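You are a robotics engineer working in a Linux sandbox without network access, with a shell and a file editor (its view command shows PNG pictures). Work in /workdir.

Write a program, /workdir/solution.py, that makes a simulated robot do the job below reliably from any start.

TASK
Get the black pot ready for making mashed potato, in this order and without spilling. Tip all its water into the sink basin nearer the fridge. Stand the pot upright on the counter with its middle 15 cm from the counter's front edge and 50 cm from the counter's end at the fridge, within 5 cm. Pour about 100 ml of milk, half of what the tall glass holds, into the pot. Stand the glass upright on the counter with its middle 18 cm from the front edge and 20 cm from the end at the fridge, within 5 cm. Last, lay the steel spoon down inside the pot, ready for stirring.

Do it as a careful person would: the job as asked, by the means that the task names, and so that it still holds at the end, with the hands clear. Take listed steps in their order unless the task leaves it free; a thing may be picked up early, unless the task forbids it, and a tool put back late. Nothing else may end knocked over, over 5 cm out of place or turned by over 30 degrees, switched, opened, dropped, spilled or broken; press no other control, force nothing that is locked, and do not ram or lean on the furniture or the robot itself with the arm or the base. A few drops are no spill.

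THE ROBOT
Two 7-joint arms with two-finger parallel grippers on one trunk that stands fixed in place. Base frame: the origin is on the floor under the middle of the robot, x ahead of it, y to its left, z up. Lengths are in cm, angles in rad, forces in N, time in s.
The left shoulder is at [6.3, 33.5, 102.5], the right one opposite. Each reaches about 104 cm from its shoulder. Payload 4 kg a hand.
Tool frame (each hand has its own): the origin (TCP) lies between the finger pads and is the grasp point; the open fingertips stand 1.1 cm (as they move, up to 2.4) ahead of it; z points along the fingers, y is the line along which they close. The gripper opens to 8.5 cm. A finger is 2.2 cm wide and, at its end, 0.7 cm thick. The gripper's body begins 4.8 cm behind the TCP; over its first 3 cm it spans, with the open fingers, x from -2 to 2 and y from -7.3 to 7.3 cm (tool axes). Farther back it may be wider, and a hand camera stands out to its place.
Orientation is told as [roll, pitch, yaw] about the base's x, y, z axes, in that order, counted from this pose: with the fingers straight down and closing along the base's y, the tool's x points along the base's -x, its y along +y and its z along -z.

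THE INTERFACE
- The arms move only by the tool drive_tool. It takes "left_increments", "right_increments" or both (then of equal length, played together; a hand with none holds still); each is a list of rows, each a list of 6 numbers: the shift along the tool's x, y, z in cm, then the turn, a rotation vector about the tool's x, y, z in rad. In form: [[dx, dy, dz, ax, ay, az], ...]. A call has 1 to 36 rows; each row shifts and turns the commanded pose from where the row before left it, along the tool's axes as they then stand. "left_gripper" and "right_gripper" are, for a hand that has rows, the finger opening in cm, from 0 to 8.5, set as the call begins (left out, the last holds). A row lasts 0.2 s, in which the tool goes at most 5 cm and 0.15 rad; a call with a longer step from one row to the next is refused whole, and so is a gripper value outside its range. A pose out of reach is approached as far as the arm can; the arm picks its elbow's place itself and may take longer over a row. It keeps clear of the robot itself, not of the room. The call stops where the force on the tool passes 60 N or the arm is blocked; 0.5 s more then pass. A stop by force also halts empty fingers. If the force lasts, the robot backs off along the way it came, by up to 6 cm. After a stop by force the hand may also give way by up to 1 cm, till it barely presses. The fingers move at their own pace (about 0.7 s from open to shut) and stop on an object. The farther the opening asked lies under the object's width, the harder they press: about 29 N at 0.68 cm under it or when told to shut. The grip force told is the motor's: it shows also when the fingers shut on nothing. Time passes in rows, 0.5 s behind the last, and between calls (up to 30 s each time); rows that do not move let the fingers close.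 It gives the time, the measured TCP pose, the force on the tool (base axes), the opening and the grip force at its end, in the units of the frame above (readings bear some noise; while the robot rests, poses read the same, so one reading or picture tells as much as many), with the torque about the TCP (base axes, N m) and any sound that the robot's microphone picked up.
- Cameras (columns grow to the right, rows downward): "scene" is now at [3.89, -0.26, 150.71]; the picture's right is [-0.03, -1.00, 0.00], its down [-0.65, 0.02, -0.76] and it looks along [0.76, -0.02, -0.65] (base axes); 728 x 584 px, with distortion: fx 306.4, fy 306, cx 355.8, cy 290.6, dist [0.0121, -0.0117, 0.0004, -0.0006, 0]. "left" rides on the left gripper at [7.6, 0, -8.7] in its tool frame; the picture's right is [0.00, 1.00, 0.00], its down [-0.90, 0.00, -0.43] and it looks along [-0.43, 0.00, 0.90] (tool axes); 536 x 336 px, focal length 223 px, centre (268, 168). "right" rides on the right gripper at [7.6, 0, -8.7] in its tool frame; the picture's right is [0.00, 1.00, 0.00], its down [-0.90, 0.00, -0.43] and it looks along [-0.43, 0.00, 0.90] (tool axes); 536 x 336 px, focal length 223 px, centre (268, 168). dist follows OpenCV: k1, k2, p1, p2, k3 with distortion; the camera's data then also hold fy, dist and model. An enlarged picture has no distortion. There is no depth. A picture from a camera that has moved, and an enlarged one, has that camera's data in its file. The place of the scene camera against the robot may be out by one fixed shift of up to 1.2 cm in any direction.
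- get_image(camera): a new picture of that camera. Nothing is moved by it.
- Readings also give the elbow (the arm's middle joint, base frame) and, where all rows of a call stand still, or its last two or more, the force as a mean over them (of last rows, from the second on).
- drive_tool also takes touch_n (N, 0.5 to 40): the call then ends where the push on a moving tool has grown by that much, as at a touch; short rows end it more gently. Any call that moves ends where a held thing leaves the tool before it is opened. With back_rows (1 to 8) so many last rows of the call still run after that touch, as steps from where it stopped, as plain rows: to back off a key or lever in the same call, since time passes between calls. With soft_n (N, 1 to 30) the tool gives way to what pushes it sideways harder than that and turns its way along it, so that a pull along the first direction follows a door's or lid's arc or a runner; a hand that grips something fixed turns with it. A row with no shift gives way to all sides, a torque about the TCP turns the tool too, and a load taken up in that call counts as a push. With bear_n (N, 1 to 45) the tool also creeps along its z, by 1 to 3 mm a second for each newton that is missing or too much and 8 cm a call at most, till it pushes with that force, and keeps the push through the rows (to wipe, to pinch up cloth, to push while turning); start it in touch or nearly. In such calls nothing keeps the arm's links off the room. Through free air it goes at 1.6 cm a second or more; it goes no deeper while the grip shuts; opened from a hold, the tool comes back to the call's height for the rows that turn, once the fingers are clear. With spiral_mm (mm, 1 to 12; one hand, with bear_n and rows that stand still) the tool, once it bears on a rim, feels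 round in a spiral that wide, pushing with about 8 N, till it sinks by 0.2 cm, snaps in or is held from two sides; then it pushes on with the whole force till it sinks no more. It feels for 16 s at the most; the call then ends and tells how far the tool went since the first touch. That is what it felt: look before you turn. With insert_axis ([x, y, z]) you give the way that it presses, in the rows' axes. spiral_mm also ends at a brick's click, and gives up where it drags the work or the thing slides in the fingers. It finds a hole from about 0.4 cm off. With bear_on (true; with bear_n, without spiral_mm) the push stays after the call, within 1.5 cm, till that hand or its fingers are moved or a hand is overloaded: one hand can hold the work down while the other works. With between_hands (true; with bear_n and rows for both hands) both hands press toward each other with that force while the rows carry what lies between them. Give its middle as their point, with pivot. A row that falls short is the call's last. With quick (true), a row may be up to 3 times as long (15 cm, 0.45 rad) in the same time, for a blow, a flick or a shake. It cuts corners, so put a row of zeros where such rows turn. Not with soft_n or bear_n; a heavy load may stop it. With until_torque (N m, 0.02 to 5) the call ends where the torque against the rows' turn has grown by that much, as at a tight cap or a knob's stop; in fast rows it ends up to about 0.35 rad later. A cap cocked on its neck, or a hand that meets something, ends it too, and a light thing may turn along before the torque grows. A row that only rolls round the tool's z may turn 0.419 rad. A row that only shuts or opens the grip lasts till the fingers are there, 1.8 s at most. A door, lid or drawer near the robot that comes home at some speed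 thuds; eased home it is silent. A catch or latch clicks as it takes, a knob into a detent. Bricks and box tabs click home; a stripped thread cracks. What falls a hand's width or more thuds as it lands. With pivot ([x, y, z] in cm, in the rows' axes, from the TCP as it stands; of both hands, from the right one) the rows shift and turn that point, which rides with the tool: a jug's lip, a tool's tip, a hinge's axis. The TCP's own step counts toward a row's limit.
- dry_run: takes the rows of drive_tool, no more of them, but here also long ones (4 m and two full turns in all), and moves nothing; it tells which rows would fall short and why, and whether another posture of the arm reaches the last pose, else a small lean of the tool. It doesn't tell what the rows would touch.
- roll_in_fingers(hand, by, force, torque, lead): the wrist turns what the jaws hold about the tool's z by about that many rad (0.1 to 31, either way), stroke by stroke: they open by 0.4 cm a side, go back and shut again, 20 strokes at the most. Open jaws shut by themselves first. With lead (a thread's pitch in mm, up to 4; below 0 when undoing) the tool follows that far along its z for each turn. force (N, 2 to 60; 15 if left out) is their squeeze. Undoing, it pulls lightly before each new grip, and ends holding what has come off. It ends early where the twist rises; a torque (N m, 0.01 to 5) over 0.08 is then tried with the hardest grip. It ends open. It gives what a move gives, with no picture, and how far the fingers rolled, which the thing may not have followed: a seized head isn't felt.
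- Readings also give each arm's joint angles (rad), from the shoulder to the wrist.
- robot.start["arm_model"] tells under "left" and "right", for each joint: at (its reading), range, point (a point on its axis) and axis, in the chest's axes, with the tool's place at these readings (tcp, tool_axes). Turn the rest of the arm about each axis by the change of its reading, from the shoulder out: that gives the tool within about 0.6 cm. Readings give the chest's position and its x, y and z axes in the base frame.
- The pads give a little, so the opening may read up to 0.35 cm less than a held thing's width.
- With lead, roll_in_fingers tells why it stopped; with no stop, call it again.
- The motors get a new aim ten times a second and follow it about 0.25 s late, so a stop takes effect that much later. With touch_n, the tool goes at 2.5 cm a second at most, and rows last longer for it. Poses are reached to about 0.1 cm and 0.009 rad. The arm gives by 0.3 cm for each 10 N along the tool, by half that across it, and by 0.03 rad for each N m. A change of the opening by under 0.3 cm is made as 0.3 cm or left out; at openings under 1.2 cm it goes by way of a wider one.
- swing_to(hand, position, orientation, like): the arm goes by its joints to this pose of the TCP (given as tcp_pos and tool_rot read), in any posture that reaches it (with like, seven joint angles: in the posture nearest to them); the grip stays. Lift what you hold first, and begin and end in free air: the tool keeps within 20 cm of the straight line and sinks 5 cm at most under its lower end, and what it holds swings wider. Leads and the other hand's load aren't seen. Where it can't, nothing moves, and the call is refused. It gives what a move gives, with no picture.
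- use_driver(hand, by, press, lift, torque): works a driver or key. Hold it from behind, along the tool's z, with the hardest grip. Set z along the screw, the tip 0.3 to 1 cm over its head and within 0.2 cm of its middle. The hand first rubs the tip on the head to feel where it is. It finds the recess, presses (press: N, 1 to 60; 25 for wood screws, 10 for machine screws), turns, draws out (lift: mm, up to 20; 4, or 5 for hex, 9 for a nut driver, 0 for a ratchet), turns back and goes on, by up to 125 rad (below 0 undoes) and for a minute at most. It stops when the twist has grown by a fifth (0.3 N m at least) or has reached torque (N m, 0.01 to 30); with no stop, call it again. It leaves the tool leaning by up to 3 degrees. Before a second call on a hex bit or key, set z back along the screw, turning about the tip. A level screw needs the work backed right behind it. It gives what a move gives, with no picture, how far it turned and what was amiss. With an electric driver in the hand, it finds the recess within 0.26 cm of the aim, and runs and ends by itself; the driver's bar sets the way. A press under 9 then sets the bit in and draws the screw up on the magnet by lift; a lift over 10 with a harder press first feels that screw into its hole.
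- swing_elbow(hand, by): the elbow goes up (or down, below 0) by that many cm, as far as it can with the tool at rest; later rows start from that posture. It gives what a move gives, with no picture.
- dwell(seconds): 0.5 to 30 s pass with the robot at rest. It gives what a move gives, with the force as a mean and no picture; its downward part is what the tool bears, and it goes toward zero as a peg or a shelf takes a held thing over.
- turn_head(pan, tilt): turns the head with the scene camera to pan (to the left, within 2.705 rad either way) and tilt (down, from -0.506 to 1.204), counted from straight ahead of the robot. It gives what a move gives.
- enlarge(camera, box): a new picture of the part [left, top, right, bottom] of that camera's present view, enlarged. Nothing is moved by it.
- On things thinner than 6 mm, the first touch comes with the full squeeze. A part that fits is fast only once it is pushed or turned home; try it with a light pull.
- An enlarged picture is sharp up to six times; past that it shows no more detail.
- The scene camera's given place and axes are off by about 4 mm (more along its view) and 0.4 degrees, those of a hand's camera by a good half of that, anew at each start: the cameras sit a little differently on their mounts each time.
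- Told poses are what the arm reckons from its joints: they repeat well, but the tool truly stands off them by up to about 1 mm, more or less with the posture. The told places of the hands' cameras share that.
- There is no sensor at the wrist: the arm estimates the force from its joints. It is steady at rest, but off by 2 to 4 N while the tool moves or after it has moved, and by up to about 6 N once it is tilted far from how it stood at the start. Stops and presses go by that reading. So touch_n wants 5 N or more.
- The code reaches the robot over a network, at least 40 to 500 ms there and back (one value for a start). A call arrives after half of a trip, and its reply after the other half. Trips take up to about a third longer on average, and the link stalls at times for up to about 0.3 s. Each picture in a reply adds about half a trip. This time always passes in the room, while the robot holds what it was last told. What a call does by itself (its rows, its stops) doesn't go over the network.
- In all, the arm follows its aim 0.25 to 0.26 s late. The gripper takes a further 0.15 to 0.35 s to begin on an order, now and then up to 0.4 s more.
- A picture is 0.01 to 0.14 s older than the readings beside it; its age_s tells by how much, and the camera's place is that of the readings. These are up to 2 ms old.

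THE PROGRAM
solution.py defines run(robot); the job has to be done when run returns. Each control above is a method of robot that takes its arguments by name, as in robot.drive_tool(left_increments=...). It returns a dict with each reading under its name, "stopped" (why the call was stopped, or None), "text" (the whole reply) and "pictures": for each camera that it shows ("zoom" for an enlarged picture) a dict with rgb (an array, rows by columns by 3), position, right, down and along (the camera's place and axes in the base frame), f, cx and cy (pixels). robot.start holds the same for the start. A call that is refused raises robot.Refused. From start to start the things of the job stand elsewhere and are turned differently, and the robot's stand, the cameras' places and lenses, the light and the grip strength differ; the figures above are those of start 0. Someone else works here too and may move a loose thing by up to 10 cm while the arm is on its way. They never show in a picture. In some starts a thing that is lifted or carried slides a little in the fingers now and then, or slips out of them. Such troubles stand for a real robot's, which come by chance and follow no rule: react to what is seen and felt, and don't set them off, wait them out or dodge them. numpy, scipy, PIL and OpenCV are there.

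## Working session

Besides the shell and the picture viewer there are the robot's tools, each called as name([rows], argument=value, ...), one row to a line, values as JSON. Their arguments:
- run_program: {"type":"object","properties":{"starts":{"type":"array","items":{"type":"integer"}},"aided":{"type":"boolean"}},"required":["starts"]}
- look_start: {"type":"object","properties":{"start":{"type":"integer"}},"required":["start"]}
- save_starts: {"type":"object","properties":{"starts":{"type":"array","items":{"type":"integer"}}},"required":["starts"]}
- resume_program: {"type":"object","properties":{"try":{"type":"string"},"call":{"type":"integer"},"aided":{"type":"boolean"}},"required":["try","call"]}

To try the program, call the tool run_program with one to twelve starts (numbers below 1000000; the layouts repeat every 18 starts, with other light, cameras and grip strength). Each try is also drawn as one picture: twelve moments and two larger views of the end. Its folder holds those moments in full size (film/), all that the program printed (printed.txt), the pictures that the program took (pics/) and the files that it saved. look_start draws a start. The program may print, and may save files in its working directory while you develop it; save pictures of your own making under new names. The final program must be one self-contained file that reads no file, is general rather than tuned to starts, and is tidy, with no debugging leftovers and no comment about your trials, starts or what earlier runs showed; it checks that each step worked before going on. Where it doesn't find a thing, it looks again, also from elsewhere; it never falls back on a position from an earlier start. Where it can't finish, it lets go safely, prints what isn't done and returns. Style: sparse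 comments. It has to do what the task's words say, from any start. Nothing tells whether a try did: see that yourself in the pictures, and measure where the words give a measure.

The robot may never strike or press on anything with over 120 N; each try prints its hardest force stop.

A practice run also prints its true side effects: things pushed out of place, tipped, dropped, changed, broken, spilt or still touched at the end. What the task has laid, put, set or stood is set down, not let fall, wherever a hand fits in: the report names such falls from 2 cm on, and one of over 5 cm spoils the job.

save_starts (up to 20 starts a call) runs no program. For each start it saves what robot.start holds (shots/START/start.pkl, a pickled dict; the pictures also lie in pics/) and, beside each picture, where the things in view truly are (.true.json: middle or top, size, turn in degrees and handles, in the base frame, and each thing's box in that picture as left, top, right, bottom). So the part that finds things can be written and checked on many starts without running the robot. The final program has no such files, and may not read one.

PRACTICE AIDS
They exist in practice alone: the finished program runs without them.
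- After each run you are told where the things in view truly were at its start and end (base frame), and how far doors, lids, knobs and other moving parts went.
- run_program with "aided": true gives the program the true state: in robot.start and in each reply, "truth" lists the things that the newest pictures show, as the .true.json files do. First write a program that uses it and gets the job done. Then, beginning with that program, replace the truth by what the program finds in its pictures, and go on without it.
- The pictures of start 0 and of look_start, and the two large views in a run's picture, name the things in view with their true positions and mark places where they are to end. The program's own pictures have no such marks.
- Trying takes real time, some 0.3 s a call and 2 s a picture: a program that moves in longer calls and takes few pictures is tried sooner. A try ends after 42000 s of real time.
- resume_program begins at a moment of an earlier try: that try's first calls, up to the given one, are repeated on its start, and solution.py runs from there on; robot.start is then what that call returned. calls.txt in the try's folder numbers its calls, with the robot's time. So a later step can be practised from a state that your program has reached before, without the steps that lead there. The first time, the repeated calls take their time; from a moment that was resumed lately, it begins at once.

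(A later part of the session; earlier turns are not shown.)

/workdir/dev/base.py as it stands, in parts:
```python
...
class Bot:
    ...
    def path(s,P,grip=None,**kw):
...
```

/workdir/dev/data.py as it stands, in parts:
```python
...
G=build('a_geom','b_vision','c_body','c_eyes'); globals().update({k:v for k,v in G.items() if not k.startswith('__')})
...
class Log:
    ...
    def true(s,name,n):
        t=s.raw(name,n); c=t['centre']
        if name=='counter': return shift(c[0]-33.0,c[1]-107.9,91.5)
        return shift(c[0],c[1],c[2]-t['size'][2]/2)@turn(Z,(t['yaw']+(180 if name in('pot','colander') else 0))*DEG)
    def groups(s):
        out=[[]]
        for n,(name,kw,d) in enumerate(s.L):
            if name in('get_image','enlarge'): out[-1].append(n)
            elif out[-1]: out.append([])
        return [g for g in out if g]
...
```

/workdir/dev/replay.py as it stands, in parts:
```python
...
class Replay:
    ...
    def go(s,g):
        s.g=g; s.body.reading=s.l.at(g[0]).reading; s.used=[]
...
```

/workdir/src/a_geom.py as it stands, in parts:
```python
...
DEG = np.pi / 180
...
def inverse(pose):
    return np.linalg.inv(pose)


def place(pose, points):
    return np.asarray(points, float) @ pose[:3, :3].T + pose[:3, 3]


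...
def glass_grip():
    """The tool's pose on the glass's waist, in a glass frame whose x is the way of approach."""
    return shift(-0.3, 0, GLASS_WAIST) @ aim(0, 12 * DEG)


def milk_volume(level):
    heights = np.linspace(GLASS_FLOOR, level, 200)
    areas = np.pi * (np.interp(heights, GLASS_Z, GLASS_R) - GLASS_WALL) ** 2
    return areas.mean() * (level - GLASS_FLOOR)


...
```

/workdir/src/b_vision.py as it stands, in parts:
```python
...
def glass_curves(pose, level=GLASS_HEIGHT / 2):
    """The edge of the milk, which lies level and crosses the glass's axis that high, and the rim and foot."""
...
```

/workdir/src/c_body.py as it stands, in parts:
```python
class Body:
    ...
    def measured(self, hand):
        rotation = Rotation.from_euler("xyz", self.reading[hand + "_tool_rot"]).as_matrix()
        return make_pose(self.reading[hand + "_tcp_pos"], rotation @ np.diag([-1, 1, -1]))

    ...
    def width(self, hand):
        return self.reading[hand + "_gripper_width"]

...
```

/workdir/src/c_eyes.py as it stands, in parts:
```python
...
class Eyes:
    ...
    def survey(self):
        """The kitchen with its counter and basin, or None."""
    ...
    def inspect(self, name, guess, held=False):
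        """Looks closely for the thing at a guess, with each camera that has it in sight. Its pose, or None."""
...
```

```bash
cd /workdir; cat src/c_body.py src/d_plan.py
```

```text
class Body:
    """Moves the arms along lists of tool poses and keeps track of what was commanded."""

    def __init__(self, robot):
        self.robot = robot
        self.reading = robot.start
        self.arms = {hand: Arm(robot.start, hand) for hand in HANDS}
        self.pose = {hand: self.measured(hand) for hand in HANDS}

    def measured(self, hand):
        rotation = Rotation.from_euler("xyz", self.reading[hand + "_tool_rot"]).as_matrix()
        return make_pose(self.reading[hand + "_tcp_pos"], rotation @ np.diag([-1, 1, -1]))

    def joints(self, hand):
        return np.array(self.reading[hand + "_joint angles"])

    def wrist_up(self, hand):
        return self.joints(hand)[5] < 0

    def width(self, hand):
        return self.reading[hand + "_gripper_width"]

    def spheres(self, hand, joints=None, opening=None):
        joints = self.joints(hand) if joints is None else joints
        tool = self.arms[hand].forward(joints)[0]
        return np.vstack([hand_spheres(tool, opening or self.width(hand)), self.arms[hand].spheres(joints)])

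    def follow(self, paths, grips=None, touch=None):
        """Plays the paths together. Returns True if a touch ended them."""
        count = max(map(len, paths.values()))
        paths = {hand: path + path[-1:] * (count - len(path)) for hand, path in paths.items()}
        options = {hand + "_gripper": opening for hand, opening in (grips or {}).items()}
        if touch:
            options["touch_n"] = touch
        for first in range(0, count, 36):
            parts = {hand: [self.pose[hand]] + path[first:first + 36] for hand, path in paths.items()}
            rows = {hand + "_increments": [twist(a, b).tolist() for a, b in zip(part, part[1:])]
                    for hand, part in parts.items()}
            self.reading = self.robot.drive_tool(**rows, **options)
            stopped = self.reading["stopped"]
            touched = bool(touch and stopped and "as much as was asked" in stopped)
            if stopped and not touched:
                self.pose.update({hand: self.measured(hand) for hand in parts})
                raise Trouble(stopped)
            self.arrive({hand: self.nearest(hand, part) if touched else part[-1] for hand, part in parts.items()})
            if touched:
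                return True
        return False

    def nearest(self, hand, path):
        measured = self.measured(hand)
        return min(chain(path, 0.05, 0.01), key=lambda pose: np.dot(gap(pose, measured), (1, 5)))

    def arrive(self, poses):
        """Notes the commanded poses, and makes sure that the hands are there."""
        astray = {hand: self.measured(hand) for hand, pose in poses.items()
                  if np.greater(gap(pose, self.measured(hand)), (1.3, 0.08)).any()}
        self.pose.update({**poses, **astray})
        if astray:
            raise Trouble("a hand fell short of its pose")

    def move(self, goals, pace=3.0, spin=0.12, grips=None, touch=None):
        """Straight, eased moves that end together."""
        paths = {hand: line(self.pose[hand], goal, pace, spin, ease=not touch) for hand, goal in goals.items()}
        return self.follow(paths, grips, touch)

    def grip(self, grips):
        self.follow({hand: [self.pose[hand]] * 5 for hand in grips}, grips)

    def raise_elbow(self, hand):
        self.reading = self.robot.swing_elbow(hand=hand, by=15)

    def swing(self, hand, joints):
        pose = self.arms[hand].forward(joints)[0]
        angles = Rotation.from_matrix(pose[:3, :3] @ np.diag([-1, 1, -1])).as_euler("xyz")
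        self.reading = self.robot.swing_to(hand=hand, position=pose[:3, 3].tolist(),
                                           orientation=angles.tolist(), like=joints.tolist())
        self.arrive({hand: pose})


REST = {"left": np.array([-0.06, -0.46, 0.52, 1.89, -0.71, 1.37, 1.31]),
        "right": np.array([-0.32, -0.52, 0.36, 1.61, -0.54, 1.52, 0.91])}
WRIST_UP = np.array([1.12, -0.18, 0.0, 2.16, -1.55, -1.08, 1.2])
TRUNK = np.array([[x, y, z, r] for x, y, r, top in ((6, 33, 5.5, 106), (6, -33, 5.5, 106), (-2, 0, 3.5, 150))
                  for z in range(85, top, 4)])
OPENING = {"pot": 3.0, "glass": 8.5, "spoon": 2.6}
LOOKOUTS = [shift(44, -31, 124) @ aim(0, 50 * DEG), shift(38, -10, 126) @ aim(-10 * DEG, 45 * DEG)]
HEADINGS = range(-60, 44, 4)
LEAST_ROOM = 0.1
LIFTING_REACH = 90.0


def approach(name, grasp):
    """Tool poses from the one at the grasp out to free air."""
    if name == "pot":
        return [grasp, grasp @ shift(z=-3.5), shift(-2, 0, 3.5) @ grasp @ shift(z=-3.5)]
    if name == "glass":
        back = shift(*-7.2 * grasp[:2, 2]) @ grasp
        return [grasp, back, shift(z=5) @ back, shift(z=14) @ back]
    return [shift(-back, 0, rise) @ grasp for back, rise in ((0, 0), (0, 4), (0, 8), (2.5, 12.5), (5, 17))]


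def best_of(options, room_of, enough):
    """The option with most room, up to enough, less its cost. Options are (cost, option); returns (room, option)."""
    best = -np.inf, -np.inf, None
    for cost, option in sorted(options, key=lambda pair: pair[0]):
        if enough - cost <= best[0]:
            break
        room = room_of(option)
        if room > LEAST_ROOM and min(room, enough) - cost > best[0]:
            best = min(room, enough) - cost, room, option
    return best[1:]


class Planner:
    """Chooses grips, stands and routes that keep the arms clear of the kitchen and of each other."""

    def __init__(self, body):
        self.body = body
        self.kitchen = None

    def room(self, hand, joints, opening, alone, **changes):
        spheres = self.body.spheres(hand, joints, opening)
        others = np.vstack([TRUNK] + [self.body.spheres(other) for other in HANDS if alone and other != hand])
        apart = np.linalg.norm(spheres[:, None, :3] - others[:, :3], axis=2) - spheres[:, 3:] - others[:, 3]
        return min(self.kitchen.clearance(spheres, **changes), apart.min() - 2)

    def room_at(self, hand, poses, name, **changes):
        """Least clearance over tool poses at the named thing; minus infinity if one is out of reach."""
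        arm, least = self.body.arms[hand], np.inf
        for pose in poses:
            joints = arm.posture(pose, wrist_up=name == "glass")
            if joints is None or arm.slack(joints) < 0.05:
                return -np.inf
            room = self.room(hand, joints, OPENING[name], False, **{name: None, **changes})
            least = min(least, room, 30 * arm.slack(joints), 6 * joints[3] - 1.5)
        return least

    def grasp_room(self, name, pose, grips, **changes):
        return min(self.room_at(hand, approach(name, pose @ grip), name, **changes) for hand, grip in grips.items())

    def pot_grips(self, pot, **changes):
        options = [(0.05 * abs(lean - 19), {hand: handle_grip(hand, lean * DEG) for hand in HANDS})
                   for lean in (16, 19, 22)]
        return best_of(options, lambda grips: self.grasp_room("pot", pot, grips, **changes), 2)

    def glass_room(self, glass, grips, **changes):
        """The room for a hand at the glass; passing close over the flat spoon is avoided but allowed."""
        (hand,) = grips
        if np.linalg.norm(glass[:2, 3] - self.body.arms[hand].points[1, :2]) > LIFTING_REACH:
            return -np.inf
        room = self.grasp_room("glass", glass, grips, spoon=None, **changes)
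        poses = chain(approach("glass", glass @ grips[hand])[1::-1], 2)
        spheres = np.vstack([hand_spheres(pose @ shift(z=-1), OPENING["glass"]) for pose in poses])
        return min(room, max(4 * self.kitchen.clearance(spheres, glass=None, pot=None), 0.6))

    def glass_grips(self, glass, hands=("left",), **changes):
        options = [(0.002 * abs(heading + 15) + 4 * hands.index(hand),
                    {hand: turn(Z, heading * DEG - yaw_of(glass)) @ glass_grip()})
                   for hand, heading in product(hands, HEADINGS)]
        return best_of(options, lambda grips: self.glass_room(glass, grips, **changes), 4)

    def spoon_grips(self, spoon, **changes):
        options = []
        for flip, roll, pitch, along in product((0, np.pi), range(-28, 29, 7), range(-20, 31, 10), (1, -1.5)):
            grip = turn(Z, flip) @ turn(X, roll * DEG) @ aim(0, (90 - pitch) * DEG) @ shift(z=-2.4)
            tips = hand_spheres(grip, OPENING["spoon"])
            grip = shift(along, 0, 0.1 - (tips[:, 2] - tips[:, 3]).min()) @ grip
            backward = 1 - np.cos(yaw_of(spoon) + flip)
            options.append((0.04 * abs(roll) + 0.03 * abs(pitch) + 0.3 * (1 - along) + 0.8 * backward, {"right": grip}))
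        return best_of(options, lambda grips: self.grasp_room("spoon", spoon, grips, **changes), 3)

    def pot_stand(self, grips):
        """The pose at the pot's goal that leaves most room for the hands, now and at the glass."""
        def room_of(pot):
            return min(self.kitchen.clearance(moved(pot, POT_OUTLINE), pot=None, colander=None),
                       self.grasp_room("pot", pot, grips),
                       max(self.glass_grips(self.kitchen.things["glass"], pot=pot)[0], 2 * LEAST_ROOM))

        options = []
        for side, yaw in product((0, 1.3, 2.6), range(-24, 25, 6)):
            stands = [self.kitchen.at(*POT_GOAL + (-forward, side), 0, yaw * DEG) for forward in (0, 0.8, 1.6)]
            clear = [pot for pot in stands if self.kitchen.clearance(moved(pot, POT_OUTLINE), pot=None, glass=None) > 1]
            options.append((0.2 * side + 0.002 * abs(yaw), (clear + stands[-1:])[0]))
        return best_of(options, room_of, 2.5)

    def glass_stand(self, grips, spots, next_room):
        """The glass's pose at one of the spots (cost, place) that leaves most room, now and for the next step."""
        def headed(glass):
            options = [(0.002 * abs(heading + 15), glass @ turn(Z, heading * DEG)) for heading in HEADINGS]
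            return best_of(options, lambda stand: self.glass_room(stand, grips), 4)

        def room_of(glass):
            room = min(self.kitchen.clearance(moved(glass, BULK["glass"]), glass=None), headed(glass)[0])
            return min(room, next_room(glass)) if room > LEAST_ROOM else room

        room, glass = best_of([(cost, self.kitchen.at(*spot)) for cost, spot in spots], room_of, 2)
        return room, None if glass is None else headed(glass)[1]

    def glass_goal(self, grips):
        spots = [(0, GLASS_GOAL)] + [(0.3 * radius, GLASS_GOAL + offset[:2])
                                     for radius, count in ((1.8, 4), (3.2, 8)) for offset in ring(radius, 0, count)]
        spoon = self.kitchen.things["spoon"]
        return self.glass_stand(grips, spots, lambda glass: max(self.spoon_grips(spoon, glass=glass)[0], 2 * LEAST_ROOM))

    def glass_aside(self, grips):
        """A pose nearby at which the left hand can take the glass and both can take the pot."""
        def next_room(glass):
            return min(self.glass_grips(shift(1, -1) @ glass)[0], self.pot_grips(things["pot"], glass=glass)[0])

        things = self.kitchen.things
        here = self.kitchen.spot(things["glass"])
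        spots = [(0.1 * np.linalg.norm(here - spot), spot) for spot in product(range(7, 32, 3), range(11, 28, 3))
                 if np.linalg.norm(GLASS_GOAL - spot) > 6.5]
        return self.glass_stand(grips, spots, next_room)

    def spoon_bed(self, grips):
        """The spoon's pose on the pot's floor, turned little from how it is held."""
        arm, here = self.body.arms["right"], self.body.pose["right"]

        def room_of(spoon):
            poses = [shift(z=rise) @ spoon @ grips["right"] for rise in (17, 8, 0)]
            passed = arm.postures(line(here, poses[0]) + poses, self.body.joints("right"))
            if passed is None:
                return -np.inf
            return min(self.room_at("right", poses, "spoon", pot=None), 20 * min(map(arm.slack, passed[2:])))

        beds = [self.kitchen.things["pot"] @ shift(z=POT_FLOOR) @ turn(Z, yaw * DEG) for yaw in range(0, 360, 15)]
        return best_of([(gap(bed @ grips["right"], here)[1], bed) for bed in beds], room_of, 3)

    def route(self, hand, goal, end, opening, alone):
        """The simplest clear way to the goal that ends near the given posture, as tool poses."""
        arm, here, start = self.body.arms[hand], self.body.pose[hand], self.body.joints(hand)
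        if end is None:
            raise Trouble(f"a pose is out of the {hand} arm's reach")
        options = [[]]
        for aside, rise in product((0, 10), (0, 6, 12)):
            vias = [arm.track(shift(0, aside, rise) @ pose, joints) for pose, joints in ((here, start), (goal, end))]
            options += [vias[:1], vias[1:], vias] if aside or rise else []
        best = LEAST_ROOM, None
        for vias in options:
            keys = [start] + [joints for joints in vias if joints is not None] + [end]
            poses = [arm.forward(joints)[0] for a, b in zip(keys, keys[1:])
                     for joints in np.linspace(a, b, int(np.linalg.norm(b - a) / 0.11) + 2)[1:]]
            path = chain([here] + poses[:-1] + [goal], 4.5, 0.145)
            postures = arm.postures(path, start)
            if postures is None or np.abs(postures[-1] - end).max() > 1.3:
                continue
            if min(pose[2, 3] for pose in path) < min(here[2, 3], goal[2, 3]) - 4:
                continue
            if self.kitchen is None:
                return path
            rooms = [self.room(hand, joints, opening, alone) for joints in postures]
            if min(rooms) > min(4, rooms[0] - 0.3, max(rooms[-1] - 0.3, LEAST_ROOM)):
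                return path
            best = max(best, (min(rooms), path), key=lambda option: option[0])
        if best[1] is None:
            raise Trouble(f"there is no clear way for the {hand} arm")
        return best[1]

    def travel(self, goals, opening=OPENING["glass"], ends=None):
        ends = ends or {hand: self.body.arms[hand].posture(goal, self.body.wrist_up(hand))
                        for hand, goal in goals.items()}
        paths = {hand: self.route(hand, goal, ends[hand], opening, len(goals) == 1) for hand, goal in goals.items()}
        self.body.follow(paths, dict.fromkeys(goals, opening))

    def rest(self):
        """Draws the arms back to where their cameras look over the counter."""
        ends = {hand: WRIST_UP if self.body.wrist_up(hand) else REST[hand] for hand in HANDS if not self.rests(hand)}
        if ends:
            self.travel({hand: self.body.arms[hand].forward(joints)[0] for hand, joints in ends.items()}, ends=ends)
        for hand in ends:
            if not self.rests(hand):
                self.body.swing(hand, REST[hand])

    def rests(self, hand):
        near = gap(self.body.pose[hand], self.body.arms[hand].forward(REST[hand])[0])[0] < 1.5
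        return near and np.abs(self.body.joints(hand) - REST[hand]).max() < 0.4
```

```bash
cd /workdir; cat src/e_job.py; cat dev/build.sh; cat src/y_dry.py src/z_log.py 2>/dev/null; ls dev
```

```text
# The pot's way over the basin: tilt in degrees, and the pouring lip from the basin's near corner.
TIPPING = np.array([[0, -11, 4, 14.5], [12, -4, 12, 13], [35, 6, 16, 10.5], [55, 12, 17.5, 7.5],
                    [75, 14, 18, 5.5], [92, 14, 18, 5], [107, 14, 18, 5]])
HELD_WIDTH = {"pot": (1.1, 1.9), "glass": (5.2, 7.2), "spoon": (0.25, 1.6)}
MILK_MARGIN = 10.0
ATTEMPTS = 6


def eased(keys, count):
    """Rows of a table, interpolated along a path that starts and ends at rest."""
    shares = np.arange(1, count + 1) / count
    return PchipInterpolator(np.linspace(0, 1, len(keys)), keys)(shares ** 2 * (3 - 2 * shares))


def pouring(pot, tilt):
    """The glass's pose over the pot at a tilt; it sinks into the pot as it lies over."""
    height = np.interp(tilt / DEG, (0, 25, 50, 68), (20.5, 19.5, 16.5, 13.0))
    dip = np.interp(tilt / DEG, (20, 60), (0, 12 * DEG))
    middle = shift(*pot[:3, 3]) @ turn(Z, -5 * DEG) @ shift(1, 1.5 * np.sin(tilt), height)
    return middle @ turn(X, tilt) @ turn(Z, -dip) @ shift(z=-GLASS_HEIGHT / 2)


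def roomy(choice, what):
    if choice[1] is None:
        raise Trouble(f"there is no room {what}")
    return choice[1]


class Job:
    def __init__(self, robot):
        self.robot = robot
        self.body = Body(robot)
        self.eyes = Eyes(self.body)
        self.plan = Planner(self.body)
        self.kitchen = None
        self.busy_with = None
        self.grips = {}
        self.trail = []
        self.milk_to_keep = None

    def works(self, action, words):
        try:
            action()
        except (Trouble, self.robot.Refused) as trouble:
            print(f"Trouble while trying to {words}: {trouble}")
            return False
        return True

    def achieves(self, step, words):
        """Tries a step until it works, with the hands emptied and clear after each failure."""
        for _ in range(ATTEMPTS):
            if self.works(step, words):
                return True
            if not any(self.works(self.let_go, "set down what is held") for _ in range(3)):
                self.works(self.withdraw, "clear the hands")
        return False

    # Looking

    def seek(self, name, look):
        """Looks for something, from other places too if it takes that."""
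        found = look()
        for lookout in LOOKOUTS:
            if found is None:
                self.plan.travel({"right": lookout})
                found = look()
        self.plan.rest()
        if found is None:
            raise Trouble(f"the {name} was not found")
        return found

    def locate(self, name):
        return self.seek(name, lambda: self.eyes.find(name))

    def survey(self):
        self.body.reading = self.robot.turn_head(pan=0.0, tilt=0.75)
        self.plan.rest()
        self.kitchen = self.plan.kitchen = self.seek("counter with its sink", self.eyes.survey)
        for name in ("pot", "glass", "spoon"):
            self.locate(name)
        self.eyes.find("colander")

    def confirm(self, name):
        """Looks closely at the thing until it is sure to be at rest where it was seen before."""
        for _ in range(3):
            known = self.kitchen.things[name]
            seen = self.eyes.inspect(name, known)
            change = np.inf if seen is None else np.dot(gap(known, seen), (1, 8))
            if change < 0.6:
                return seen
            if change > 1.6:
                break
        raise Trouble(f"the {name} is not where it was seen before")

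    # Taking, carrying and setting down

    def take(self, name, grips):
        def stage(index):
            return {hand: approach(name, self.kitchen.things[name] @ grip)[index] for hand, grip in grips.items()}

        self.plan.travel(stage(-1), OPENING[name])
        self.confirm(name)
        self.busy_with, self.grips = name, grips
        if name != "pot":
            self.body.move(stage(2), 2.5)
        self.body.move(stage(1), 2)
        pose = self.confirm(name)
        if name == "spoon":
            grasp = stage(0)["right"]
            self.body.move({"right": shift(z=1) @ grasp}, 1.5)
            self.body.move({"right": shift(z=-0.8) @ grasp}, 0.15, touch=6)
            self.body.move({"right": shift(z=0.25) @ self.body.pose["right"]})
            self.grips = {"right": inverse(pose) @ self.body.pose["right"]}
        else:
            self.body.move(stage(1))
            self.body.move(stage(0), 0.5, touch=9)
        if any(gap(self.body.pose[hand], grasp)[0] > 0.8 for hand, grasp in stage(0).items()):
            raise Trouble(f"a hand met something on its way to the {name}")
        if name == "glass":
            self.confirm(name)
        self.body.grip(dict.fromkeys(grips, 0.0))
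        self.trail = [pose]
        self.check_hold()

    def holding(self):
        least, most = HELD_WIDTH[self.busy_with]
        return [hand for hand in self.grips if self.trail and least < self.body.width(hand) < most]

    def check_hold(self):
        if len(self.holding()) < len(self.grips):
            raise Trouble(f"the {self.busy_with} is not held")

    def held_pose(self):
        hand, grip = next(iter(self.grips.items()))
        return self.body.pose[hand] @ inverse(grip)

    def carry(self, poses, touch=None):
        poses = chain([self.held_pose()] + poses, 3, 0.1)
        self.trail += poses
        paths = {hand: chain([self.body.pose[hand]] + [pose @ grip for pose in poses], 4.9, 0.148)
                 for hand, grip in self.grips.items()}
        touched = self.body.follow(paths, touch=touch)
        self.kitchen.things[self.busy_with] = self.held_pose()
        self.check_hold()
        return touched

    def carry_to(self, pose, pace, touch=None):
        return self.carry(line(self.held_pose(), pose, pace, 0.06, ease=not touch), touch)

    def look_at_held(self):
        """Sees how the thing now sits in the fingers."""
        pose = self.eyes.inspect(self.busy_with, self.held_pose(), held=True)
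        if pose is None:
            raise Trouble(f"the {self.busy_with} was not seen in the fingers")
        self.grips = {hand: inverse(pose) @ self.body.pose[hand] for hand in self.grips}
        return pose

    def set_down(self, stand, touch=7):
        self.carry_to(shift(z=1.2) @ stand, 1.2)
        if not self.carry_to(shift(z=-1.2) @ stand, 0.15, touch):
            raise Trouble(f"the {self.busy_with} did not come to rest")
        self.kitchen.things[self.busy_with] = stand
        self.trail = []

    def withdraw(self):
        name, hands = self.busy_with, list(self.grips)
        self.trail = []
        if name:
            self.body.grip(dict.fromkeys(hands, OPENING[name]))
            self.busy_with, self.grips = None, {}
            self.body.follow({hand: chain(approach(name, self.body.pose[hand]), 1.5) for hand in hands})
        self.plan.rest()

    def let_go(self):
        """Takes what is still held back the way it came, sets it down and clears the hands."""
        if self.trail and self.holding():
            lost = [hand for hand in self.grips if hand not in self.holding()]
            for hand in lost:
                del self.grips[hand]
                self.body.follow({hand: chain(approach(self.busy_with, self.body.pose[hand]), 1.5)})
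            stand, trail, way = self.trail[0], self.trail, [self.held_pose()]
            while trail and gap(way[-1], stand)[0] > 2:
                distances = np.array([np.dot(gap(way[-1], pose), (1, 20)) for pose in trail])
                index = np.argmax(distances < distances.min() + 0.7)
                way, trail = way + [trail[index]], trail[:index]
            self.carry(way)
            self.set_down(stand)
        self.withdraw()

    def stands_at(self, name, goal):
        return np.linalg.norm(self.kitchen.spot(self.locate(name)) - goal) < 4.2

    # The pot

    def take_pot(self):
        self.eyes.find("glass")
        pot = self.locate("pot")
        if self.plan.pot_grips(pot)[0] < 0.7 < self.plan.pot_grips(pot, glass=None)[0]:
            self.move_glass_aside()
        self.take("pot", roomy(self.plan.pot_grips(pot), "for the hands at the pot"))
        self.carry_to(shift(z=3.5) @ self.held_pose(), 0.8)

    def tipped(self, key):
        tilt, x, y, z = key
        lip = self.kitchen.basin @ shift(x, y, z) @ turn(Z, -12 * DEG)
        return lip @ turn(Y, -tilt * DEG) @ shift(POT_RADIUS, 0, -POT_HEIGHT)

    def empty_pot(self):
        self.take_pot()
        self.carry_to(self.tipped(TIPPING[0]), 2.5)
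        self.look_at_held()
        self.carry([self.tipped(key) for key in eased(TIPPING[:4], 24)])
        self.body.raise_elbow("right")
        self.carry([self.tipped(key) for key in eased(TIPPING[3:], 36)])
        self.robot.dwell(seconds=4)
        upturned = self.look_at_held()[2, 2] < np.cos(97 * DEG)
        self.carry([self.tipped(key) for key in eased(TIPPING[::-1], 32)])
        self.body.raise_elbow("right")
        if not upturned:
            raise Trouble("the pot did not tip far enough to drain")

    def stand_pot(self):
        if self.trail:
            self.look_at_held()
            self.eyes.find("glass")
        elif self.stands_at("pot", POT_GOAL):
            return
        else:
            self.take_pot()
        stand = roomy(self.plan.pot_stand(self.grips), "for the pot at its place")
        self.carry_to(shift(-1, 0, 3) @ stand, 2.5)
        self.set_down(stand)
        self.withdraw()
        if not self.stands_at("pot", POT_GOAL):
            raise Trouble("the pot does not stand at its place")

    # The glass

    def lift_glass(self, hands):
        glass = self.kitchen.things["glass"]
        ((hand, grip),) = roomy(self.plan.glass_grips(glass, hands), "for a hand at the glass").items()
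        self.kitchen.things["glass"] = glass @ grip @ inverse(glass_grip())
        self.body.swing(hand, WRIST_UP)
        self.take("glass", {hand: glass_grip()})
        self.carry_to(shift(z=13) @ self.held_pose(), 1.5)

    def move_glass_aside(self):
        self.lift_glass(HANDS)
        self.put_glass(roomy(self.plan.glass_aside(self.grips), "to stand the glass aside"))
        self.locate("glass")

    def take_glass(self):
        self.eyes.find("spoon")
        if self.plan.glass_grips(self.locate("glass"))[1] is None:
            self.move_glass_aside()
        self.lift_glass(("left",))

    def put_glass(self, stand):
        self.carry_to(shift(z=13) @ stand, 2)
        self.carry_to(shift(z=3) @ stand, 1.5)
        self.look_at_held()
        self.set_down(stand, 6)
        self.withdraw()

    def milk_in_glass(self):
        self.look_at_held()
        return milk_volume(self.eyes.level)

    def pour_milk(self):
        self.stand_pot()
        self.take_glass()
        volume = self.milk_in_glass()
        if self.milk_to_keep is None:
            self.milk_to_keep = volume - (MILK_ML + volume / 2) / 2
        # Milk stands above the lip before it runs, so the glass goes a little past the tilt that would just keep the rest.
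        tilt = pouring_tilt(self.milk_to_keep) + 2 * DEG
        for _ in range(5):
            if volume < self.milk_to_keep + MILK_MARGIN:
                break
            self.carry_to(pouring(self.kitchen.things["pot"], 0), 1.8)
            pot = self.confirm("pot")
            self.carry([pouring(pot, angle) for angle in eased([0, tilt - 0.25], 18)])
            self.carry([pouring(pot, angle) for angle in eased([tilt - 0.25, tilt], 22)])
            self.robot.dwell(seconds=3)
            self.carry([pouring(pot, angle) for angle in eased([tilt, 0], 22)])
            volume = self.milk_in_glass()
            tilt += np.clip((volume - self.milk_to_keep - MILK_MARGIN) / 12, 0.2, 1.5) * DEG
        else:
            raise Trouble("too little milk has left the glass")
        if volume < self.milk_to_keep - 2 * MILK_MARGIN:
            print(f"About {self.milk_to_keep - volume:.0f} ml too much milk has left the glass.")

    def stand_glass(self):
        if not self.trail:
            if self.stands_at("glass", GLASS_GOAL):
                return
            self.take_glass()
        self.put_glass(roomy(self.plan.glass_goal(self.grips), "for the glass at its place"))
        if not self.stands_at("glass", GLASS_GOAL):
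            raise Trouble("the glass does not stand at its place")

    # The spoon

    def lay_spoon(self):
        self.stand_pot()
        spoon = self.locate("spoon")
        if self.plan.spoon_grips(spoon)[0] < 0.3 < self.plan.spoon_grips(spoon, glass=None)[0]:
            self.take_glass()
            self.stand_glass()
        self.take("spoon", roomy(self.plan.spoon_grips(spoon), "for the hand at the spoon"))
        self.carry(chain(approach("spoon", self.held_pose()), 1.2))
        bed = roomy(self.plan.spoon_bed(self.grips), "for the hand over the pot")
        self.carry_to(shift(z=17) @ bed, 3)
        self.confirm("pot")
        touched = self.carry_to(shift(z=1.2) @ bed, 0.5, touch=10) or self.carry_to(shift(z=-1) @ bed, 0.15, touch=6)
        if not touched or gap(self.held_pose(), bed)[0] > 2:
            raise Trouble("the spoon did not come to rest on the pot's floor")
        self.carry_to(shift(z=0.2) @ self.held_pose(), 1)
        self.body.grip({"right": OPENING["spoon"]})
        self.busy_with, self.grips, self.trail = None, {}, []
        self.body.move({"right": shift(z=16) @ self.body.pose["right"]})

    def finish(self):
        self.plan.rest()
        self.stand_pot()
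        self.stand_glass()


def run(robot):
    job = Job(robot)
    steps = [("look over the counter", job.survey),
             ("tip the water into the sink", job.empty_pot),
             ("stand the pot at its place", job.stand_pot),
             ("pour the milk into the pot", job.pour_milk),
             ("stand the glass at its place", job.stand_glass),
             ("lay the spoon in the pot", job.lay_spoon),
             ("clear the hands and check the result", job.finish)]
    for index, (words, step) in enumerate(steps):
        if not job.achieves(step, words):
            print("Not done: " + "; ".join(words for words, _ in steps[index:]))
            return
    print("Done.")
cd /workdir/src; cat a_geom.py b_vision.py c_body.py c_eyes.py d_plan.py e_job.py $@ > ../solution.py; cd ..; python -c "import solution"; wc -l solution.py


_milk_in_glass = Job.milk_in_glass
_pouring = pouring
_tilts = [0]


def pouring_tilt(volume):
    return 43 * DEG


def pouring(pot, tilt):
    _tilts.append(tilt)
    return _pouring(pot, tilt)


Job.milk_in_glass = lambda self: _milk_in_glass(self) - 100 * (max(_tilts) > 0.7)


class Logged:
    def __init__(self, robot):
        self._r = robot; self.start = robot.start; self.Refused = robot.Refused; self.log = [("start", {}, robot.start)]; self.seen = {}
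        import time; self.time = time.time; self.t0 = self.time()

    def __getattr__(self, name):
        def call(**kw):
            d = getattr(self._r, name)(**kw); self.log.append((name, kw, d)); n = len(self.log) - 1
            if name in ("drive_tool", "swing_to", "swing_elbow"):
                hs = [h for h in HANDS if h + "_increments" in kw or kw.get("hand") == h]
                print(n, name, "t", d["t"], "rt", int(self.time() - self.t0), len(kw.get(hs[0] + "_increments", [])), "STOP " + d["stopped"] if d["stopped"] else "")
                for h in hs:
                    print("     ", h[0], d[h + "_tcp_pos"], "F", d[h + "_ft_force"], "w", d[h + "_gripper_width"], d[h + "_grasp_force"], "q", np.round(d[h + "_joint angles"], 2).tolist())
            elif name in ("get_image", "enlarge"): print(n, name, *kw.values())
            for l in d["text"].split("\n"):
                if not l.startswith(("t:", "left_", "right_", "chest", "head", "taken", "left joints", "right joints")): print("   NOTE", l)
            for t in d.get("truth") or []:
                if t["name"] in ("black pot", "tall glass", "spoon", "colander"):
                    v = (t["centre"], t["yaw"], t.get("tilt"))
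                    if self.seen.get(t["name"]) != v: print("   TRUE", t["name"], *v)
                    self.seen[t["name"]] = v
            return d
        return call


_match, _roomy, _inspect = match, roomy, Eyes.inspect
_last = []


def match(name, views, guess, doubts):
    _last[:] = [_match(name, views, guess, doubts), len(views)]
    return _last[0]


def _logged_inspect(self, name, guess, held=False):
    _last.clear(); pose = _inspect(self, name, guess, held)
    if _last:
        (a, P, level), n = _last; mid = place(P, (0, 0, {"pot": 5.3, "glass": 7.5, "spoon": 0.9}.get(name, 0)))
        print("SEEN" if pose is not None else "UNSEEN", name, "held" * held, n, "a %.2f" % a, mid, "yaw %.1f tilt %.1f" % (yaw_of(P) / DEG, np.arccos(min(P[2, 2], 1)) / DEG),
              "moved %.2f" % np.dot(gap(guess, P), (1, 8)), "level %.2f %.0f ml" % (level, milk_volume(level)) if name == "glass" else "")
    else:
        print("HIDDEN", name)
    return pose


Eyes.inspect = _logged_inspect


def roomy(choice, what):
    print("ROOM", what, "%.1f" % choice[0])
    return _roomy(choice, what)


_run = run


def run(robot):
    import pickle, traceback
    np.set_printoptions(precision=2, suppress=True)
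    r = Logged(robot)
    try:
        _run(r)
    except Exception:
        print(traceback.format_exc())
    with open("log.pkl", "wb") as f: pickle.dump(r.log, f)
    print(" " * 1500 + "\n" * 1500 + "end")
base.py
build.sh
cam.py
d_job_draft.py
data.py
e1.py
e2.py
e3.py
e4.py
fake.py
fk.sh
ikfit.py
k1.py
k2.py
k3.py
k4.py
k5.py
k6.py
k7.py
k8.py
kin.py
lay.py
logpics.py
mont.py
replay.py
sub.py
```

```bash
cd /workdir; cat dev/replay.py; ls runs; ls /tmp/*.py 2>/dev/null | tail -20; ls -t /tmp/*.py | head -3 | xargs -I{} sh -c 'echo == {}; cat {}'
```

```text
"""Serves logged pictures to the real Eyes."""
from data import *
class Replay:
    def __init__(s,run):
        s.l=Log(run); s.start=s.l.L[0][2]; s.body=Body(s); s.eyes=Eyes(s.body); s.used=[]
    def go(s,g):
        s.g=g; s.body.reading=s.l.at(g[0]).reading; s.used=[]
    def pick(s,camera,box):
        def d(n):
            b=s.l.L[n][1].get('box') or [0,0,*s.start['pictures'][camera]['rgb'].shape[1::-1]]; return np.abs(np.subtract(b,box)).sum()
        ns=[n for n in s.g if s.l.L[n][1]['camera']==camera]
        if not ns: 
            p=dict(s.start['pictures'][camera]); p['position']=[1e4,0,0]; return {'pictures':{'zoom':p,camera:p}}
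        n=min(ns,key=d); s.used.append(n); p=next(iter(s.l.L[n][2]['pictures'].values())); return {'pictures':{'zoom':p,camera:p}}
    def get_image(s,camera): return s.pick(camera,[0,0,*s.start['pictures'][camera]['rgb'].shape[1::-1]])
    def enlarge(s,camera,box): return s.pick(camera,box)
def shares(views,curves):
    out=[]
    for v in views:
        row=[]
        for c,ev in curves:
            _,st,seen=scan(v,c,ev); row.append('%.2f(%2d)'%(st[seen][:,np.abs(ACROSS)<.3].max(axis=1).mean() if seen.any() else 0,99*seen.mean()))
        out.append(' '.join(row))
    return ' | '.join(out)
002_start0
003_start0
004_start0
005_start0
006_start1
007_start2
007_start3
007_start4
007_start5
008_start10
008_start11
008_start12
008_start13
008_start14
008_start15
008_start16
008_start17
008_start6
008_start7
008_start8
008_start9
009_start18
009_start19
009_start20
009_start21
009_start22
009_start23
009_start24
009_start26
009_start30
009_start32
009_start33
009_start34
/tmp/a.py
/tmp/t.py
== /tmp/t.py
import sys,time; sys.path.insert(0,'dev')
from replay import *
plain=G['match']; last=[]
def m(*a): r=plain(*a); last.append((r,a[1])); return r
G['match']=m; ims=[]
for run in ['008_start7','008_start8','008_start14','008_start12']:
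    r=Replay(run); gs=r.l.groups(); r.go(gs[0]); K=r.eyes.survey(); k=0
    for g in gs[1:]:
        r.go(g); b=r.body; K.things['pot']=r.l.true('pot',g[-1]); P=b.measured('left')@inverse(glass_grip())
        if 5<b.width('left')<7.5 and P[2,2]>.95:
            r.eyes.inspect('glass',P,True); (a,P,lv),vs=last[-1]; print(run,'%.2f'%a,r.used,shares(vs,glass_curves(P,lv))); k+=1
            if a<.36 and run!='008_start7': ims+=[cv2.resize(draw(v,np.vstack([c for c,_ in glass_curves(P,lv)])[::5]),None,fx=336/v.rgb.shape[0],fy=336/v.rgb.shape[0],interpolation=cv2.INTER_AREA) for v in vs]
mont(ims,3,scale=.9)
== /tmp/a.py
import sys; sys.path.insert(0,'dev')
from sub import *
sub('src/c_eyes.py',
('''                 for camera in CAMERAS if self.expected(camera, name).sees(outline).mean() > 0.3]
''','''                 for camera in (HANDS if held and name == "pot" else CAMERAS)
                 if self.expected(camera, name).sees(outline).mean() > 0.18]
'''),
('HANDLE_HEIGHT, 19, 0.35,','HANDLE_HEIGHT, 19, 0.3,'))
between('src/c_body.py','            astray = [','    def move(','''            touched = bool(touch and stopped and "as much as was asked" in stopped)
            if stopped and not touched:
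                self.pose.update({hand: self.measured(hand) for hand in parts})
                raise Trouble(stopped)
            self.arrive({hand: self.nearest(hand, part) if touched else part[-1] for hand, part in parts.items()})
            if touched:
                return True
        return False

    def nearest(self, hand, path):
        measured = self.measured(hand)
        return min(chain(path, 0.05, 0.01), key=lambda pose: np.dot(gap(pose, measured), (1, 5)))

    def arrive(self, poses):
        """Notes the commanded poses, and makes sure that the hands are there."""
        astray = {hand: self.measured(hand) for hand, pose in poses.items()
                  if np.greater(gap(pose, self.measured(hand)), (1.3, 0.08)).any()}
        self.pose.update({**poses, **astray})
        if astray:
            raise Trouble("a hand fell short of its pose")

''')
between('src/c_body.py','        self.pose[hand] = pose\n        if not self.settle',None,'        self.arrive({hand: pose})\n')
```

```bash
cd /workdir; cat dev/data.py; cat > /tmp/t.py <<'E'
import sys,time; sys.path.insert(0,'dev')
from replay import *
plain=G['match']; last=[]
def m(*a): r=plain(*a); last.append((r,a[1])); return r
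G['match']=m
S=G['SIGHTS']; full=S['glass']; nofoot=full._replace(curves=lambda *a: glass_curves(*a)[:2])
for run in sys.argv[1:]:
    r=Replay(run); gs=r.l.groups(); r.go(gs[0]); K=r.eyes.survey(); k=0
    if K is None: print(run,'no survey'); continue
    for g in gs[1:]:
        r.go(g); b=r.body; K.things['pot']=r.l.true('pot',g[-1]); P=b.measured('left')@inverse(glass_grip())
        if 5<b.width('left')<7.5 and P[2,2]>.95:
            T=r.l.true('glass',g[-1]); out=''
            for s in (full,nofoot):
                S['glass']=s; last.clear()
                r.eyes.inspect('glass',P,True)
                if not last: out+=' hidden'; continue
                (a,Q,lv),vs=last[-1]
                out+='  a %.2f err %s tilt %.1f ml %.0f'%(a,np.round(place(Q,(0,0,7.5))-place(T,(0,0,7.5)),1),np.arccos(Q[2,2])/DEG,milk_volume(lv))
            print(run,r.used,out)
E
python /tmp/t.py 007_start2 007_start3 007_start4 007_start5 008_start6 008_start7 008_start8 008_start9 > /tmp/o1 2>&1 & python /tmp/t.py 008_start1{0,1,2,3,4,5,6,7} > /tmp/o2 2>&1; wait; cat /tmp/o1 /tmp/o2
```

```text
import pickle,glob,numpy as np,types,cv2
from PIL import Image,ImageDraw
np.set_printoptions(precision=2,suppress=True,linewidth=200)
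def build(*parts):
    g={}
    for p in parts: exec(compile(open(f'/workdir/src/{p}.py').read(),p,'exec'),g)
    return g
G=build('a_geom','b_vision','c_body','c_eyes'); globals().update({k:v for k,v in G.items() if not k.startswith('__')})
NAMES={"pot":"black pot","glass":"tall glass","spoon":"spoon","counter":"sink counter","colander":"colander"}
class Log:
    def __init__(s,run):
        s.run=run; s.L=pickle.load(open(f'/workdir/runs/{run}/log.pkl','rb')); s.body=Body(types.SimpleNamespace(start=s.L[0][2]))
    def at(s,n):
        s.body.reading=next(d for _,_,d in s.L[n::-1] if 'left_tcp_pos' in d); return s.body
    def view(s,n):
        b=s.at(n); name,kw,d=s.L[n]
        p=next(iter(d['pictures'].values())); v=View(p,camera_pose(p),np.vstack([b.spheres(h) for h in HANDS])); v.n=n; v.cam=kw['camera']; return v
    def views(s,*ns): return [s.view(n) for n in ns]
    def raw(s,name,n):
        return next(t for _,_,d in s.L[n::-1] for t in d.get('truth') or [] if t['name']==NAMES[name])
    def true(s,name,n):
        t=s.raw(name,n); c=t['centre']
        if name=='counter': return shift(c[0]-33.0,c[1]-107.9,91.5)
        return shift(c[0],c[1],c[2]-t['size'][2]/2)@turn(Z,(t['yaw']+(180 if name in('pot','colander') else 0))*DEG)
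    def groups(s):
        out=[[]]
        for n,(name,kw,d) in enumerate(s.L):
            if name in('get_image','enlarge'): out[-1].append(n)
            elif out[-1]: out.append([])
        return [g for g in out if g]
RUNS=[f'008_start{s}' for s in range(6,18)]
def mont(ims,cols,out='/tmp/m.png',scale=1,labels=None):
    ims=[Image.fromarray(np.clip(i,0,255).astype(np.uint8)).convert('RGB') for i in ims]
    ims=[i.resize((int(i.width*scale),int(i.height*scale)),Image.LANCZOS) for i in ims]
    for i,l in zip(ims,labels or []): ImageDraw.Draw(i).text((3,3),str(l),fill=(0,255,0))
    rows=[ims[k:k+cols] for k in range(0,len(ims),cols)]
    W=Image.new('RGB',(max(sum(i.width for i in r) for r in rows),sum(max(i.height for i in r) for r in rows))); y=0
    for r in rows:
        x=0
        for i in r: W.paste(i,(x,y)); x+=i.width
        y+=max(i.height for i in r)
    W.save(out)
def draw(v,points,img=None,col=(0,255,0)):
    img=v.rgb.astype(np.uint8).copy() if img is None else img
    for p,ok in zip(v.project(points),v.sees(points)):
        if np.abs(p).max()<5000: cv2.circle(img,tuple((p*16).round().astype(int).tolist()),14,col if ok else (0,0,255),-1,cv2.LINE_AA,4)
    return img
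def calibrated(run):
    l=Log(run); g=l.groups()[0]; left,right,scene,z1,z2=l.views(*g[:5])
    D=camera_correction(z1,granite_pairs(z1,right,shift(*corner([scene],lambda v:-darkness(v),grid(shift(z=91.5),[(5,95),(-95,20)],.5))))); plain=l.view
    def view(n):
        v=plain(n)
        if v.cam=='scene': v.pose=v.pose@D; v.error=.4
        return v
    l.view=view; return l
def planar(P,v): return P@shift(v[0],v[1])@turn(Z,v[2])
def err(P,T): return np.r_[(P-T)[:2,3],((yaw_of(P)-yaw_of(T))/DEG+180)%360-180]
007_start3 [54, 55, 54, 55]   a 0.54 err [ 0.2 -0.  -0.1] tilt 0.5 ml 203  a 0.84 err [ 0.2 -0.  -0.1] tilt 0.9 ml 200
007_start3 [59, 60, 61, 59, 60, 61]   a 0.70 err [ 0.1  0.  -0. ] tilt 1.2 ml 200  a 0.94 err [ 0.1  0.  -0. ] tilt 1.5 ml 200
007_start3 [69, 70, 71, 69, 70, 71]   a 0.60 err [ 0.1  0.  -0. ] tilt 1.6 ml 171  a 0.93 err [ 0.2  0.  -0.1] tilt 1.8 ml 171
007_start3 [79, 80, 81, 79, 80, 81]   a 0.55 err [ 0.  -0.   0.1] tilt 1.4 ml 125  a 0.89 err [-0.   0.   0.1] tilt 1.3 ml 126
007_start5 [55, 56, 55, 56]   a 0.54 err [ 0.   0.1 -0. ] tilt 0.4 ml 206  a 0.83 err [ 0.   0.1 -0. ] tilt 0.7 ml 206
007_start5 [60, 61, 62, 60, 61, 62]   a 0.68 err [-0.   0.1  0.1] tilt 1.3 ml 201  a 0.87 err [-0.   0.1  0.1] tilt 1.3 ml 202
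007_start5 [70, 71, 72, 70, 71, 72]   a 0.65 err [-0.1  0.   0. ] tilt 1.5 ml 173  a 0.86 err [-0.1  0.   0. ] tilt 1.2 ml 174
007_start5 [80, 81, 82, 80, 81, 82]   a 0.57 err [-0.2  0.   0.3] tilt 1.3 ml 122  a 0.81 err [-0.2  0.   0.3] tilt 1.1 ml 123
008_start7 [73, 74, 75, 73, 74, 75]   a 0.33 err [0. 0. 0.] tilt 0.1 ml 206  a 0.89 err [ 0.1 -0.   0. ] tilt 0.5 ml 202
008_start7 [80, 81, 82, 80, 81, 82]   a 0.62 err [-0.1  0.1  0.2] tilt 0.1 ml 201  a 0.92 err [-0.1  0.1  0.2] tilt 0.4 ml 201
008_start7 [90, 91, 92, 90, 91, 92]   a 0.62 err [-0.1  0.1  0.1] tilt 0.1 ml 201  a 0.92 err [-0.1  0.1  0.1] tilt 0.1 ml 200
008_start7 [95, 96, 97, 95, 96, 97]   a 0.47 err [-0.1  0.1  0. ] tilt 0.3 ml 205  a 0.84 err [-0.   0.1  0.1] tilt 0.5 ml 200
008_start8 [73, 74, 75, 73, 74, 75]   a 0.29 err [0.  0.2 0.3] tilt 1.0 ml 204  a 0.91 err [0.1 0.1 0.3] tilt 1.0 ml 202
008_start8 [80, 81, 82, 80, 81, 82]   a 0.59 err [-0.1  0.2  0.3] tilt 0.7 ml 201  a 0.89 err [-0.   0.2  0.3] tilt 0.8 ml 199
008_start8 [90, 91, 92, 90, 91, 92]   a 0.57 err [-0.1  0.2  0.3] tilt 0.7 ml 201  a 0.89 err [-0.1  0.2  0.3] tilt 1.0 ml 200
008_start8 [95, 96, 97, 95, 96, 97]   a 0.46 err [0.1 0.2 0.2] tilt 0.6 ml 206  a 0.86 err [0.1 0.2 0.3] tilt 0.7 ml 202
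008_start9 [73, 74, 75, 73, 74, 75]   a 0.33 err [-0.3 -0.2  0. ] tilt 0.7 ml 205  a 0.74 err [-0.3 -0.2  0.1] tilt 0.4 ml 202
008_start9 [80, 81, 82, 80, 81, 82]   a 0.65 err [-0.4 -0.   0.1] tilt 0.6 ml 202  a 0.88 err [-0.2 -0.   0.1] tilt 0.4 ml 200
008_start9 [90, 91, 92, 90, 91, 92]   a 0.62 err [-0.4 -0.1  0.2] tilt 0.4 ml 202  a 0.90 err [-0.3 -0.1  0.2] tilt 0.3 ml 201
008_start9 [95, 96, 97, 95, 96, 97]   a 0.44 err [-0.4 -0.1  0. ] tilt 1.1 ml 213  a 0.81 err [-0.3 -0.1 -0. ] tilt 0.1 ml 205
008_start10 [73, 74, 75, 73, 74, 75]   a 0.33 err [ 0.2  0.  -0.2] tilt 0.6 ml 205  a 0.82 err [ 0.3 -0.1 -0.3] tilt 0.6 ml 201
008_start10 [80, 81, 82, 80, 81, 82]   a 0.64 err [ 0.1  0.1 -0.1] tilt 1.8 ml 199  a 0.81 err [ 0.3 -0.  -0.2] tilt 1.6 ml 198
008_start10 [90, 91, 92, 90, 91, 92]   a 0.64 err [ 0.1  0.1 -0.2] tilt 1.9 ml 201  a 0.81 err [ 0.3  0.1 -0.2] tilt 1.6 ml 198
008_start10 [95, 96, 97, 95, 96, 97]   a 0.53 err [ 0.3 -0.  -0.4] tilt 2.4 ml 205  a 0.80 err [ 0.3 -0.1 -0.4] tilt 2.0 ml 202
008_start11 [120, 121, 122, 120, 121, 122]   a 0.38 err [-0.1  0.1  0.2] tilt 0.4 ml 204  a 0.89 err [-0.   0.   0.3] tilt 0.7 ml 202
008_start11 [127, 128, 129, 127, 128, 129]   a 0.62 err [-0.1  0.1  0.4] tilt 0.7 ml 202  a 0.90 err [-0.   0.1  0.4] tilt 0.9 ml 202
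008_start11 [137, 138, 139, 137, 138, 139]   a 0.55 err [-0.  -0.   0.2] tilt 2.2 ml 203  a 0.83 err [-0.  -0.   0.3] tilt 2.1 ml 202
008_start11 [142, 143, 144, 142, 143, 144]   a 0.50 err [-0.  -0.   0.1] tilt 2.6 ml 205  a 0.82 err [ 0.  -0.   0.1] tilt 2.2 ml 204
008_start12 [73, 74, 75, 73, 74, 75]   a 0.45 err [ 0.4  0.1 -0.1] tilt 0.2 ml 201  a 0.75 err [ 0.3  0.1 -0.1] tilt 0.4 ml 201
008_start12 [80, 81, 82, 80, 81, 82]   a 0.53 err [0.1 0.1 0.2] tilt 0.2 ml 198  a 0.92 err [0.2 0.1 0.1] tilt 0.2 ml 198
008_start12 [90, 91, 92, 90, 91, 92]   a 0.51 err [0.1 0.  0.1] tilt 0.0 ml 199  a 0.92 err [ 0.2 -0.   0. ] tilt 0.3 ml 198
008_start12 [95, 96, 97, 95, 96, 97]   a 0.35 err [ 0.4 -0.1 -0.1] tilt 0.3 ml 204  a 0.83 err [ 0.4 -0.1 -0. ] tilt 0.6 ml 198
008_start13 [73, 74, 75, 73, 74, 75]   a 0.44 err [ 0.  -0.1  0.2] tilt 0.4 ml 198  a 0.76 err [ 0.  -0.1  0.2] tilt 0.2 ml 199
008_start13 [80, 81, 82, 80, 81, 82]   a 0.62 err [-0.1  0.   0.3] tilt 0.3 ml 201  a 0.91 err [-0.1  0.   0.2] tilt 0.5 ml 201
008_start13 [90, 91, 92, 90, 91, 92]   a 0.63 err [-0.1  0.   0.2] tilt 0.1 ml 201  a 0.91 err [-0.1  0.   0.2] tilt 0.3 ml 201
008_start13 [95, 96, 97, 95, 96, 97]   a 0.48 err [-0.1 -0.1  0.2] tilt 0.2 ml 202  a 0.84 err [-0.  -0.1  0.2] tilt 0.7 ml 200
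008_start14 [74, 75, 76, 74, 75, 76]   a 0.25 err [-0.3  0.1  0.3] tilt 0.7 ml 206  a 0.78 err [-0.2  0.1  0.3] tilt 0.5 ml 204
008_start14 [81, 82, 83, 81, 82, 83]   a 0.64 err [-0.3  0.1  0.4] tilt 0.7 ml 205  a 0.88 err [-0.3  0.1  0.4] tilt 0.5 ml 202
008_start14 [91, 92, 93, 91, 92, 93]   a 0.62 err [-0.3  0.1  0.3] tilt 0.5 ml 205  a 0.88 err [-0.2  0.   0.2] tilt 0.2 ml 202
008_start14 [96, 97, 98, 96, 97, 98]   a 0.42 err [-0.3  0.2  0.2] tilt 0.9 ml 210  a 0.80 err [-0.2  0.1  0.2] tilt 0.4 ml 203
008_start15 [73, 74, 75, 73, 74, 75]   a 0.43 err [ 0.2 -0.1 -0.2] tilt 0.4 ml 206  a 0.84 err [ 0.2 -0.1 -0.2] tilt 0.3 ml 204
008_start15 [80, 81, 82, 80, 81, 82]   a 0.72 err [ 0.1  0.  -0.2] tilt 0.6 ml 201  a 0.90 err [ 0.   0.1 -0.2] tilt 0.6 ml 201
008_start15 [90, 91, 92, 90, 91, 92]   a 0.70 err [ 0.2 -0.  -0.1] tilt 0.4 ml 201  a 0.90 err [ 0.2 -0.  -0.1] tilt 0.6 ml 202
008_start15 [95, 96, 97, 95, 96, 97]   a 0.46 err [ 0.1  0.  -0.2] tilt 0.3 ml 203  a 0.84 err [ 0.2 -0.  -0.2] tilt 0.2 ml 203
008_start16 [73, 74, 75, 73, 74, 75]   a 0.46 err [ 0.1 -0.   0. ] tilt 0.5 ml 198  a 0.76 err [ 0.2 -0.   0.1] tilt 0.3 ml 197
008_start16 [80, 81, 82, 80, 81, 82]   a 0.64 err [-0.  -0.   0.2] tilt 0.4 ml 200  a 0.87 err [ 0.1 -0.   0.1] tilt 0.6 ml 201
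008_start16 [90, 91, 92, 90, 91, 92]   a 0.65 err [ 0.  -0.   0.2] tilt 0.1 ml 201  a 0.88 err [ 0.  -0.   0.2] tilt 0.3 ml 202
008_start16 [95, 96, 97, 95, 96, 97]   a 0.49 err [ 0.  -0.  -0.1] tilt 0.6 ml 206  a 0.82 err [ 0.2 -0.1 -0. ] tilt 0.6 ml 202
008_start17 [73, 74, 75, 73, 74, 75]   a 0.37 err [ 0.2 -0.1 -0.2] tilt 0.5 ml 206  a 0.90 err [ 0.2 -0.1 -0.2] tilt 0.4 ml 205
008_start17 [80, 81, 82, 80, 81, 82]   a 0.67 err [ 0.2  0.1 -0. ] tilt 0.0 ml 200  a 0.92 err [ 0.2  0.1 -0. ] tilt 0.3 ml 201
008_start17 [90, 91, 92, 90, 91, 92]   a 0.66 err [ 0.1  0.1 -0. ] tilt 0.1 ml 200  a 0.91 err [ 0.1  0.1 -0.1] tilt 0.3 ml 203
008_start17 [95, 96, 97, 95, 96, 97]   a 0.48 err [ 0.3 -0.  -0.2] tilt 0.2 ml 206  a 0.81 err [ 0.3 -0.  -0.1] tilt 0.3 ml 202
```

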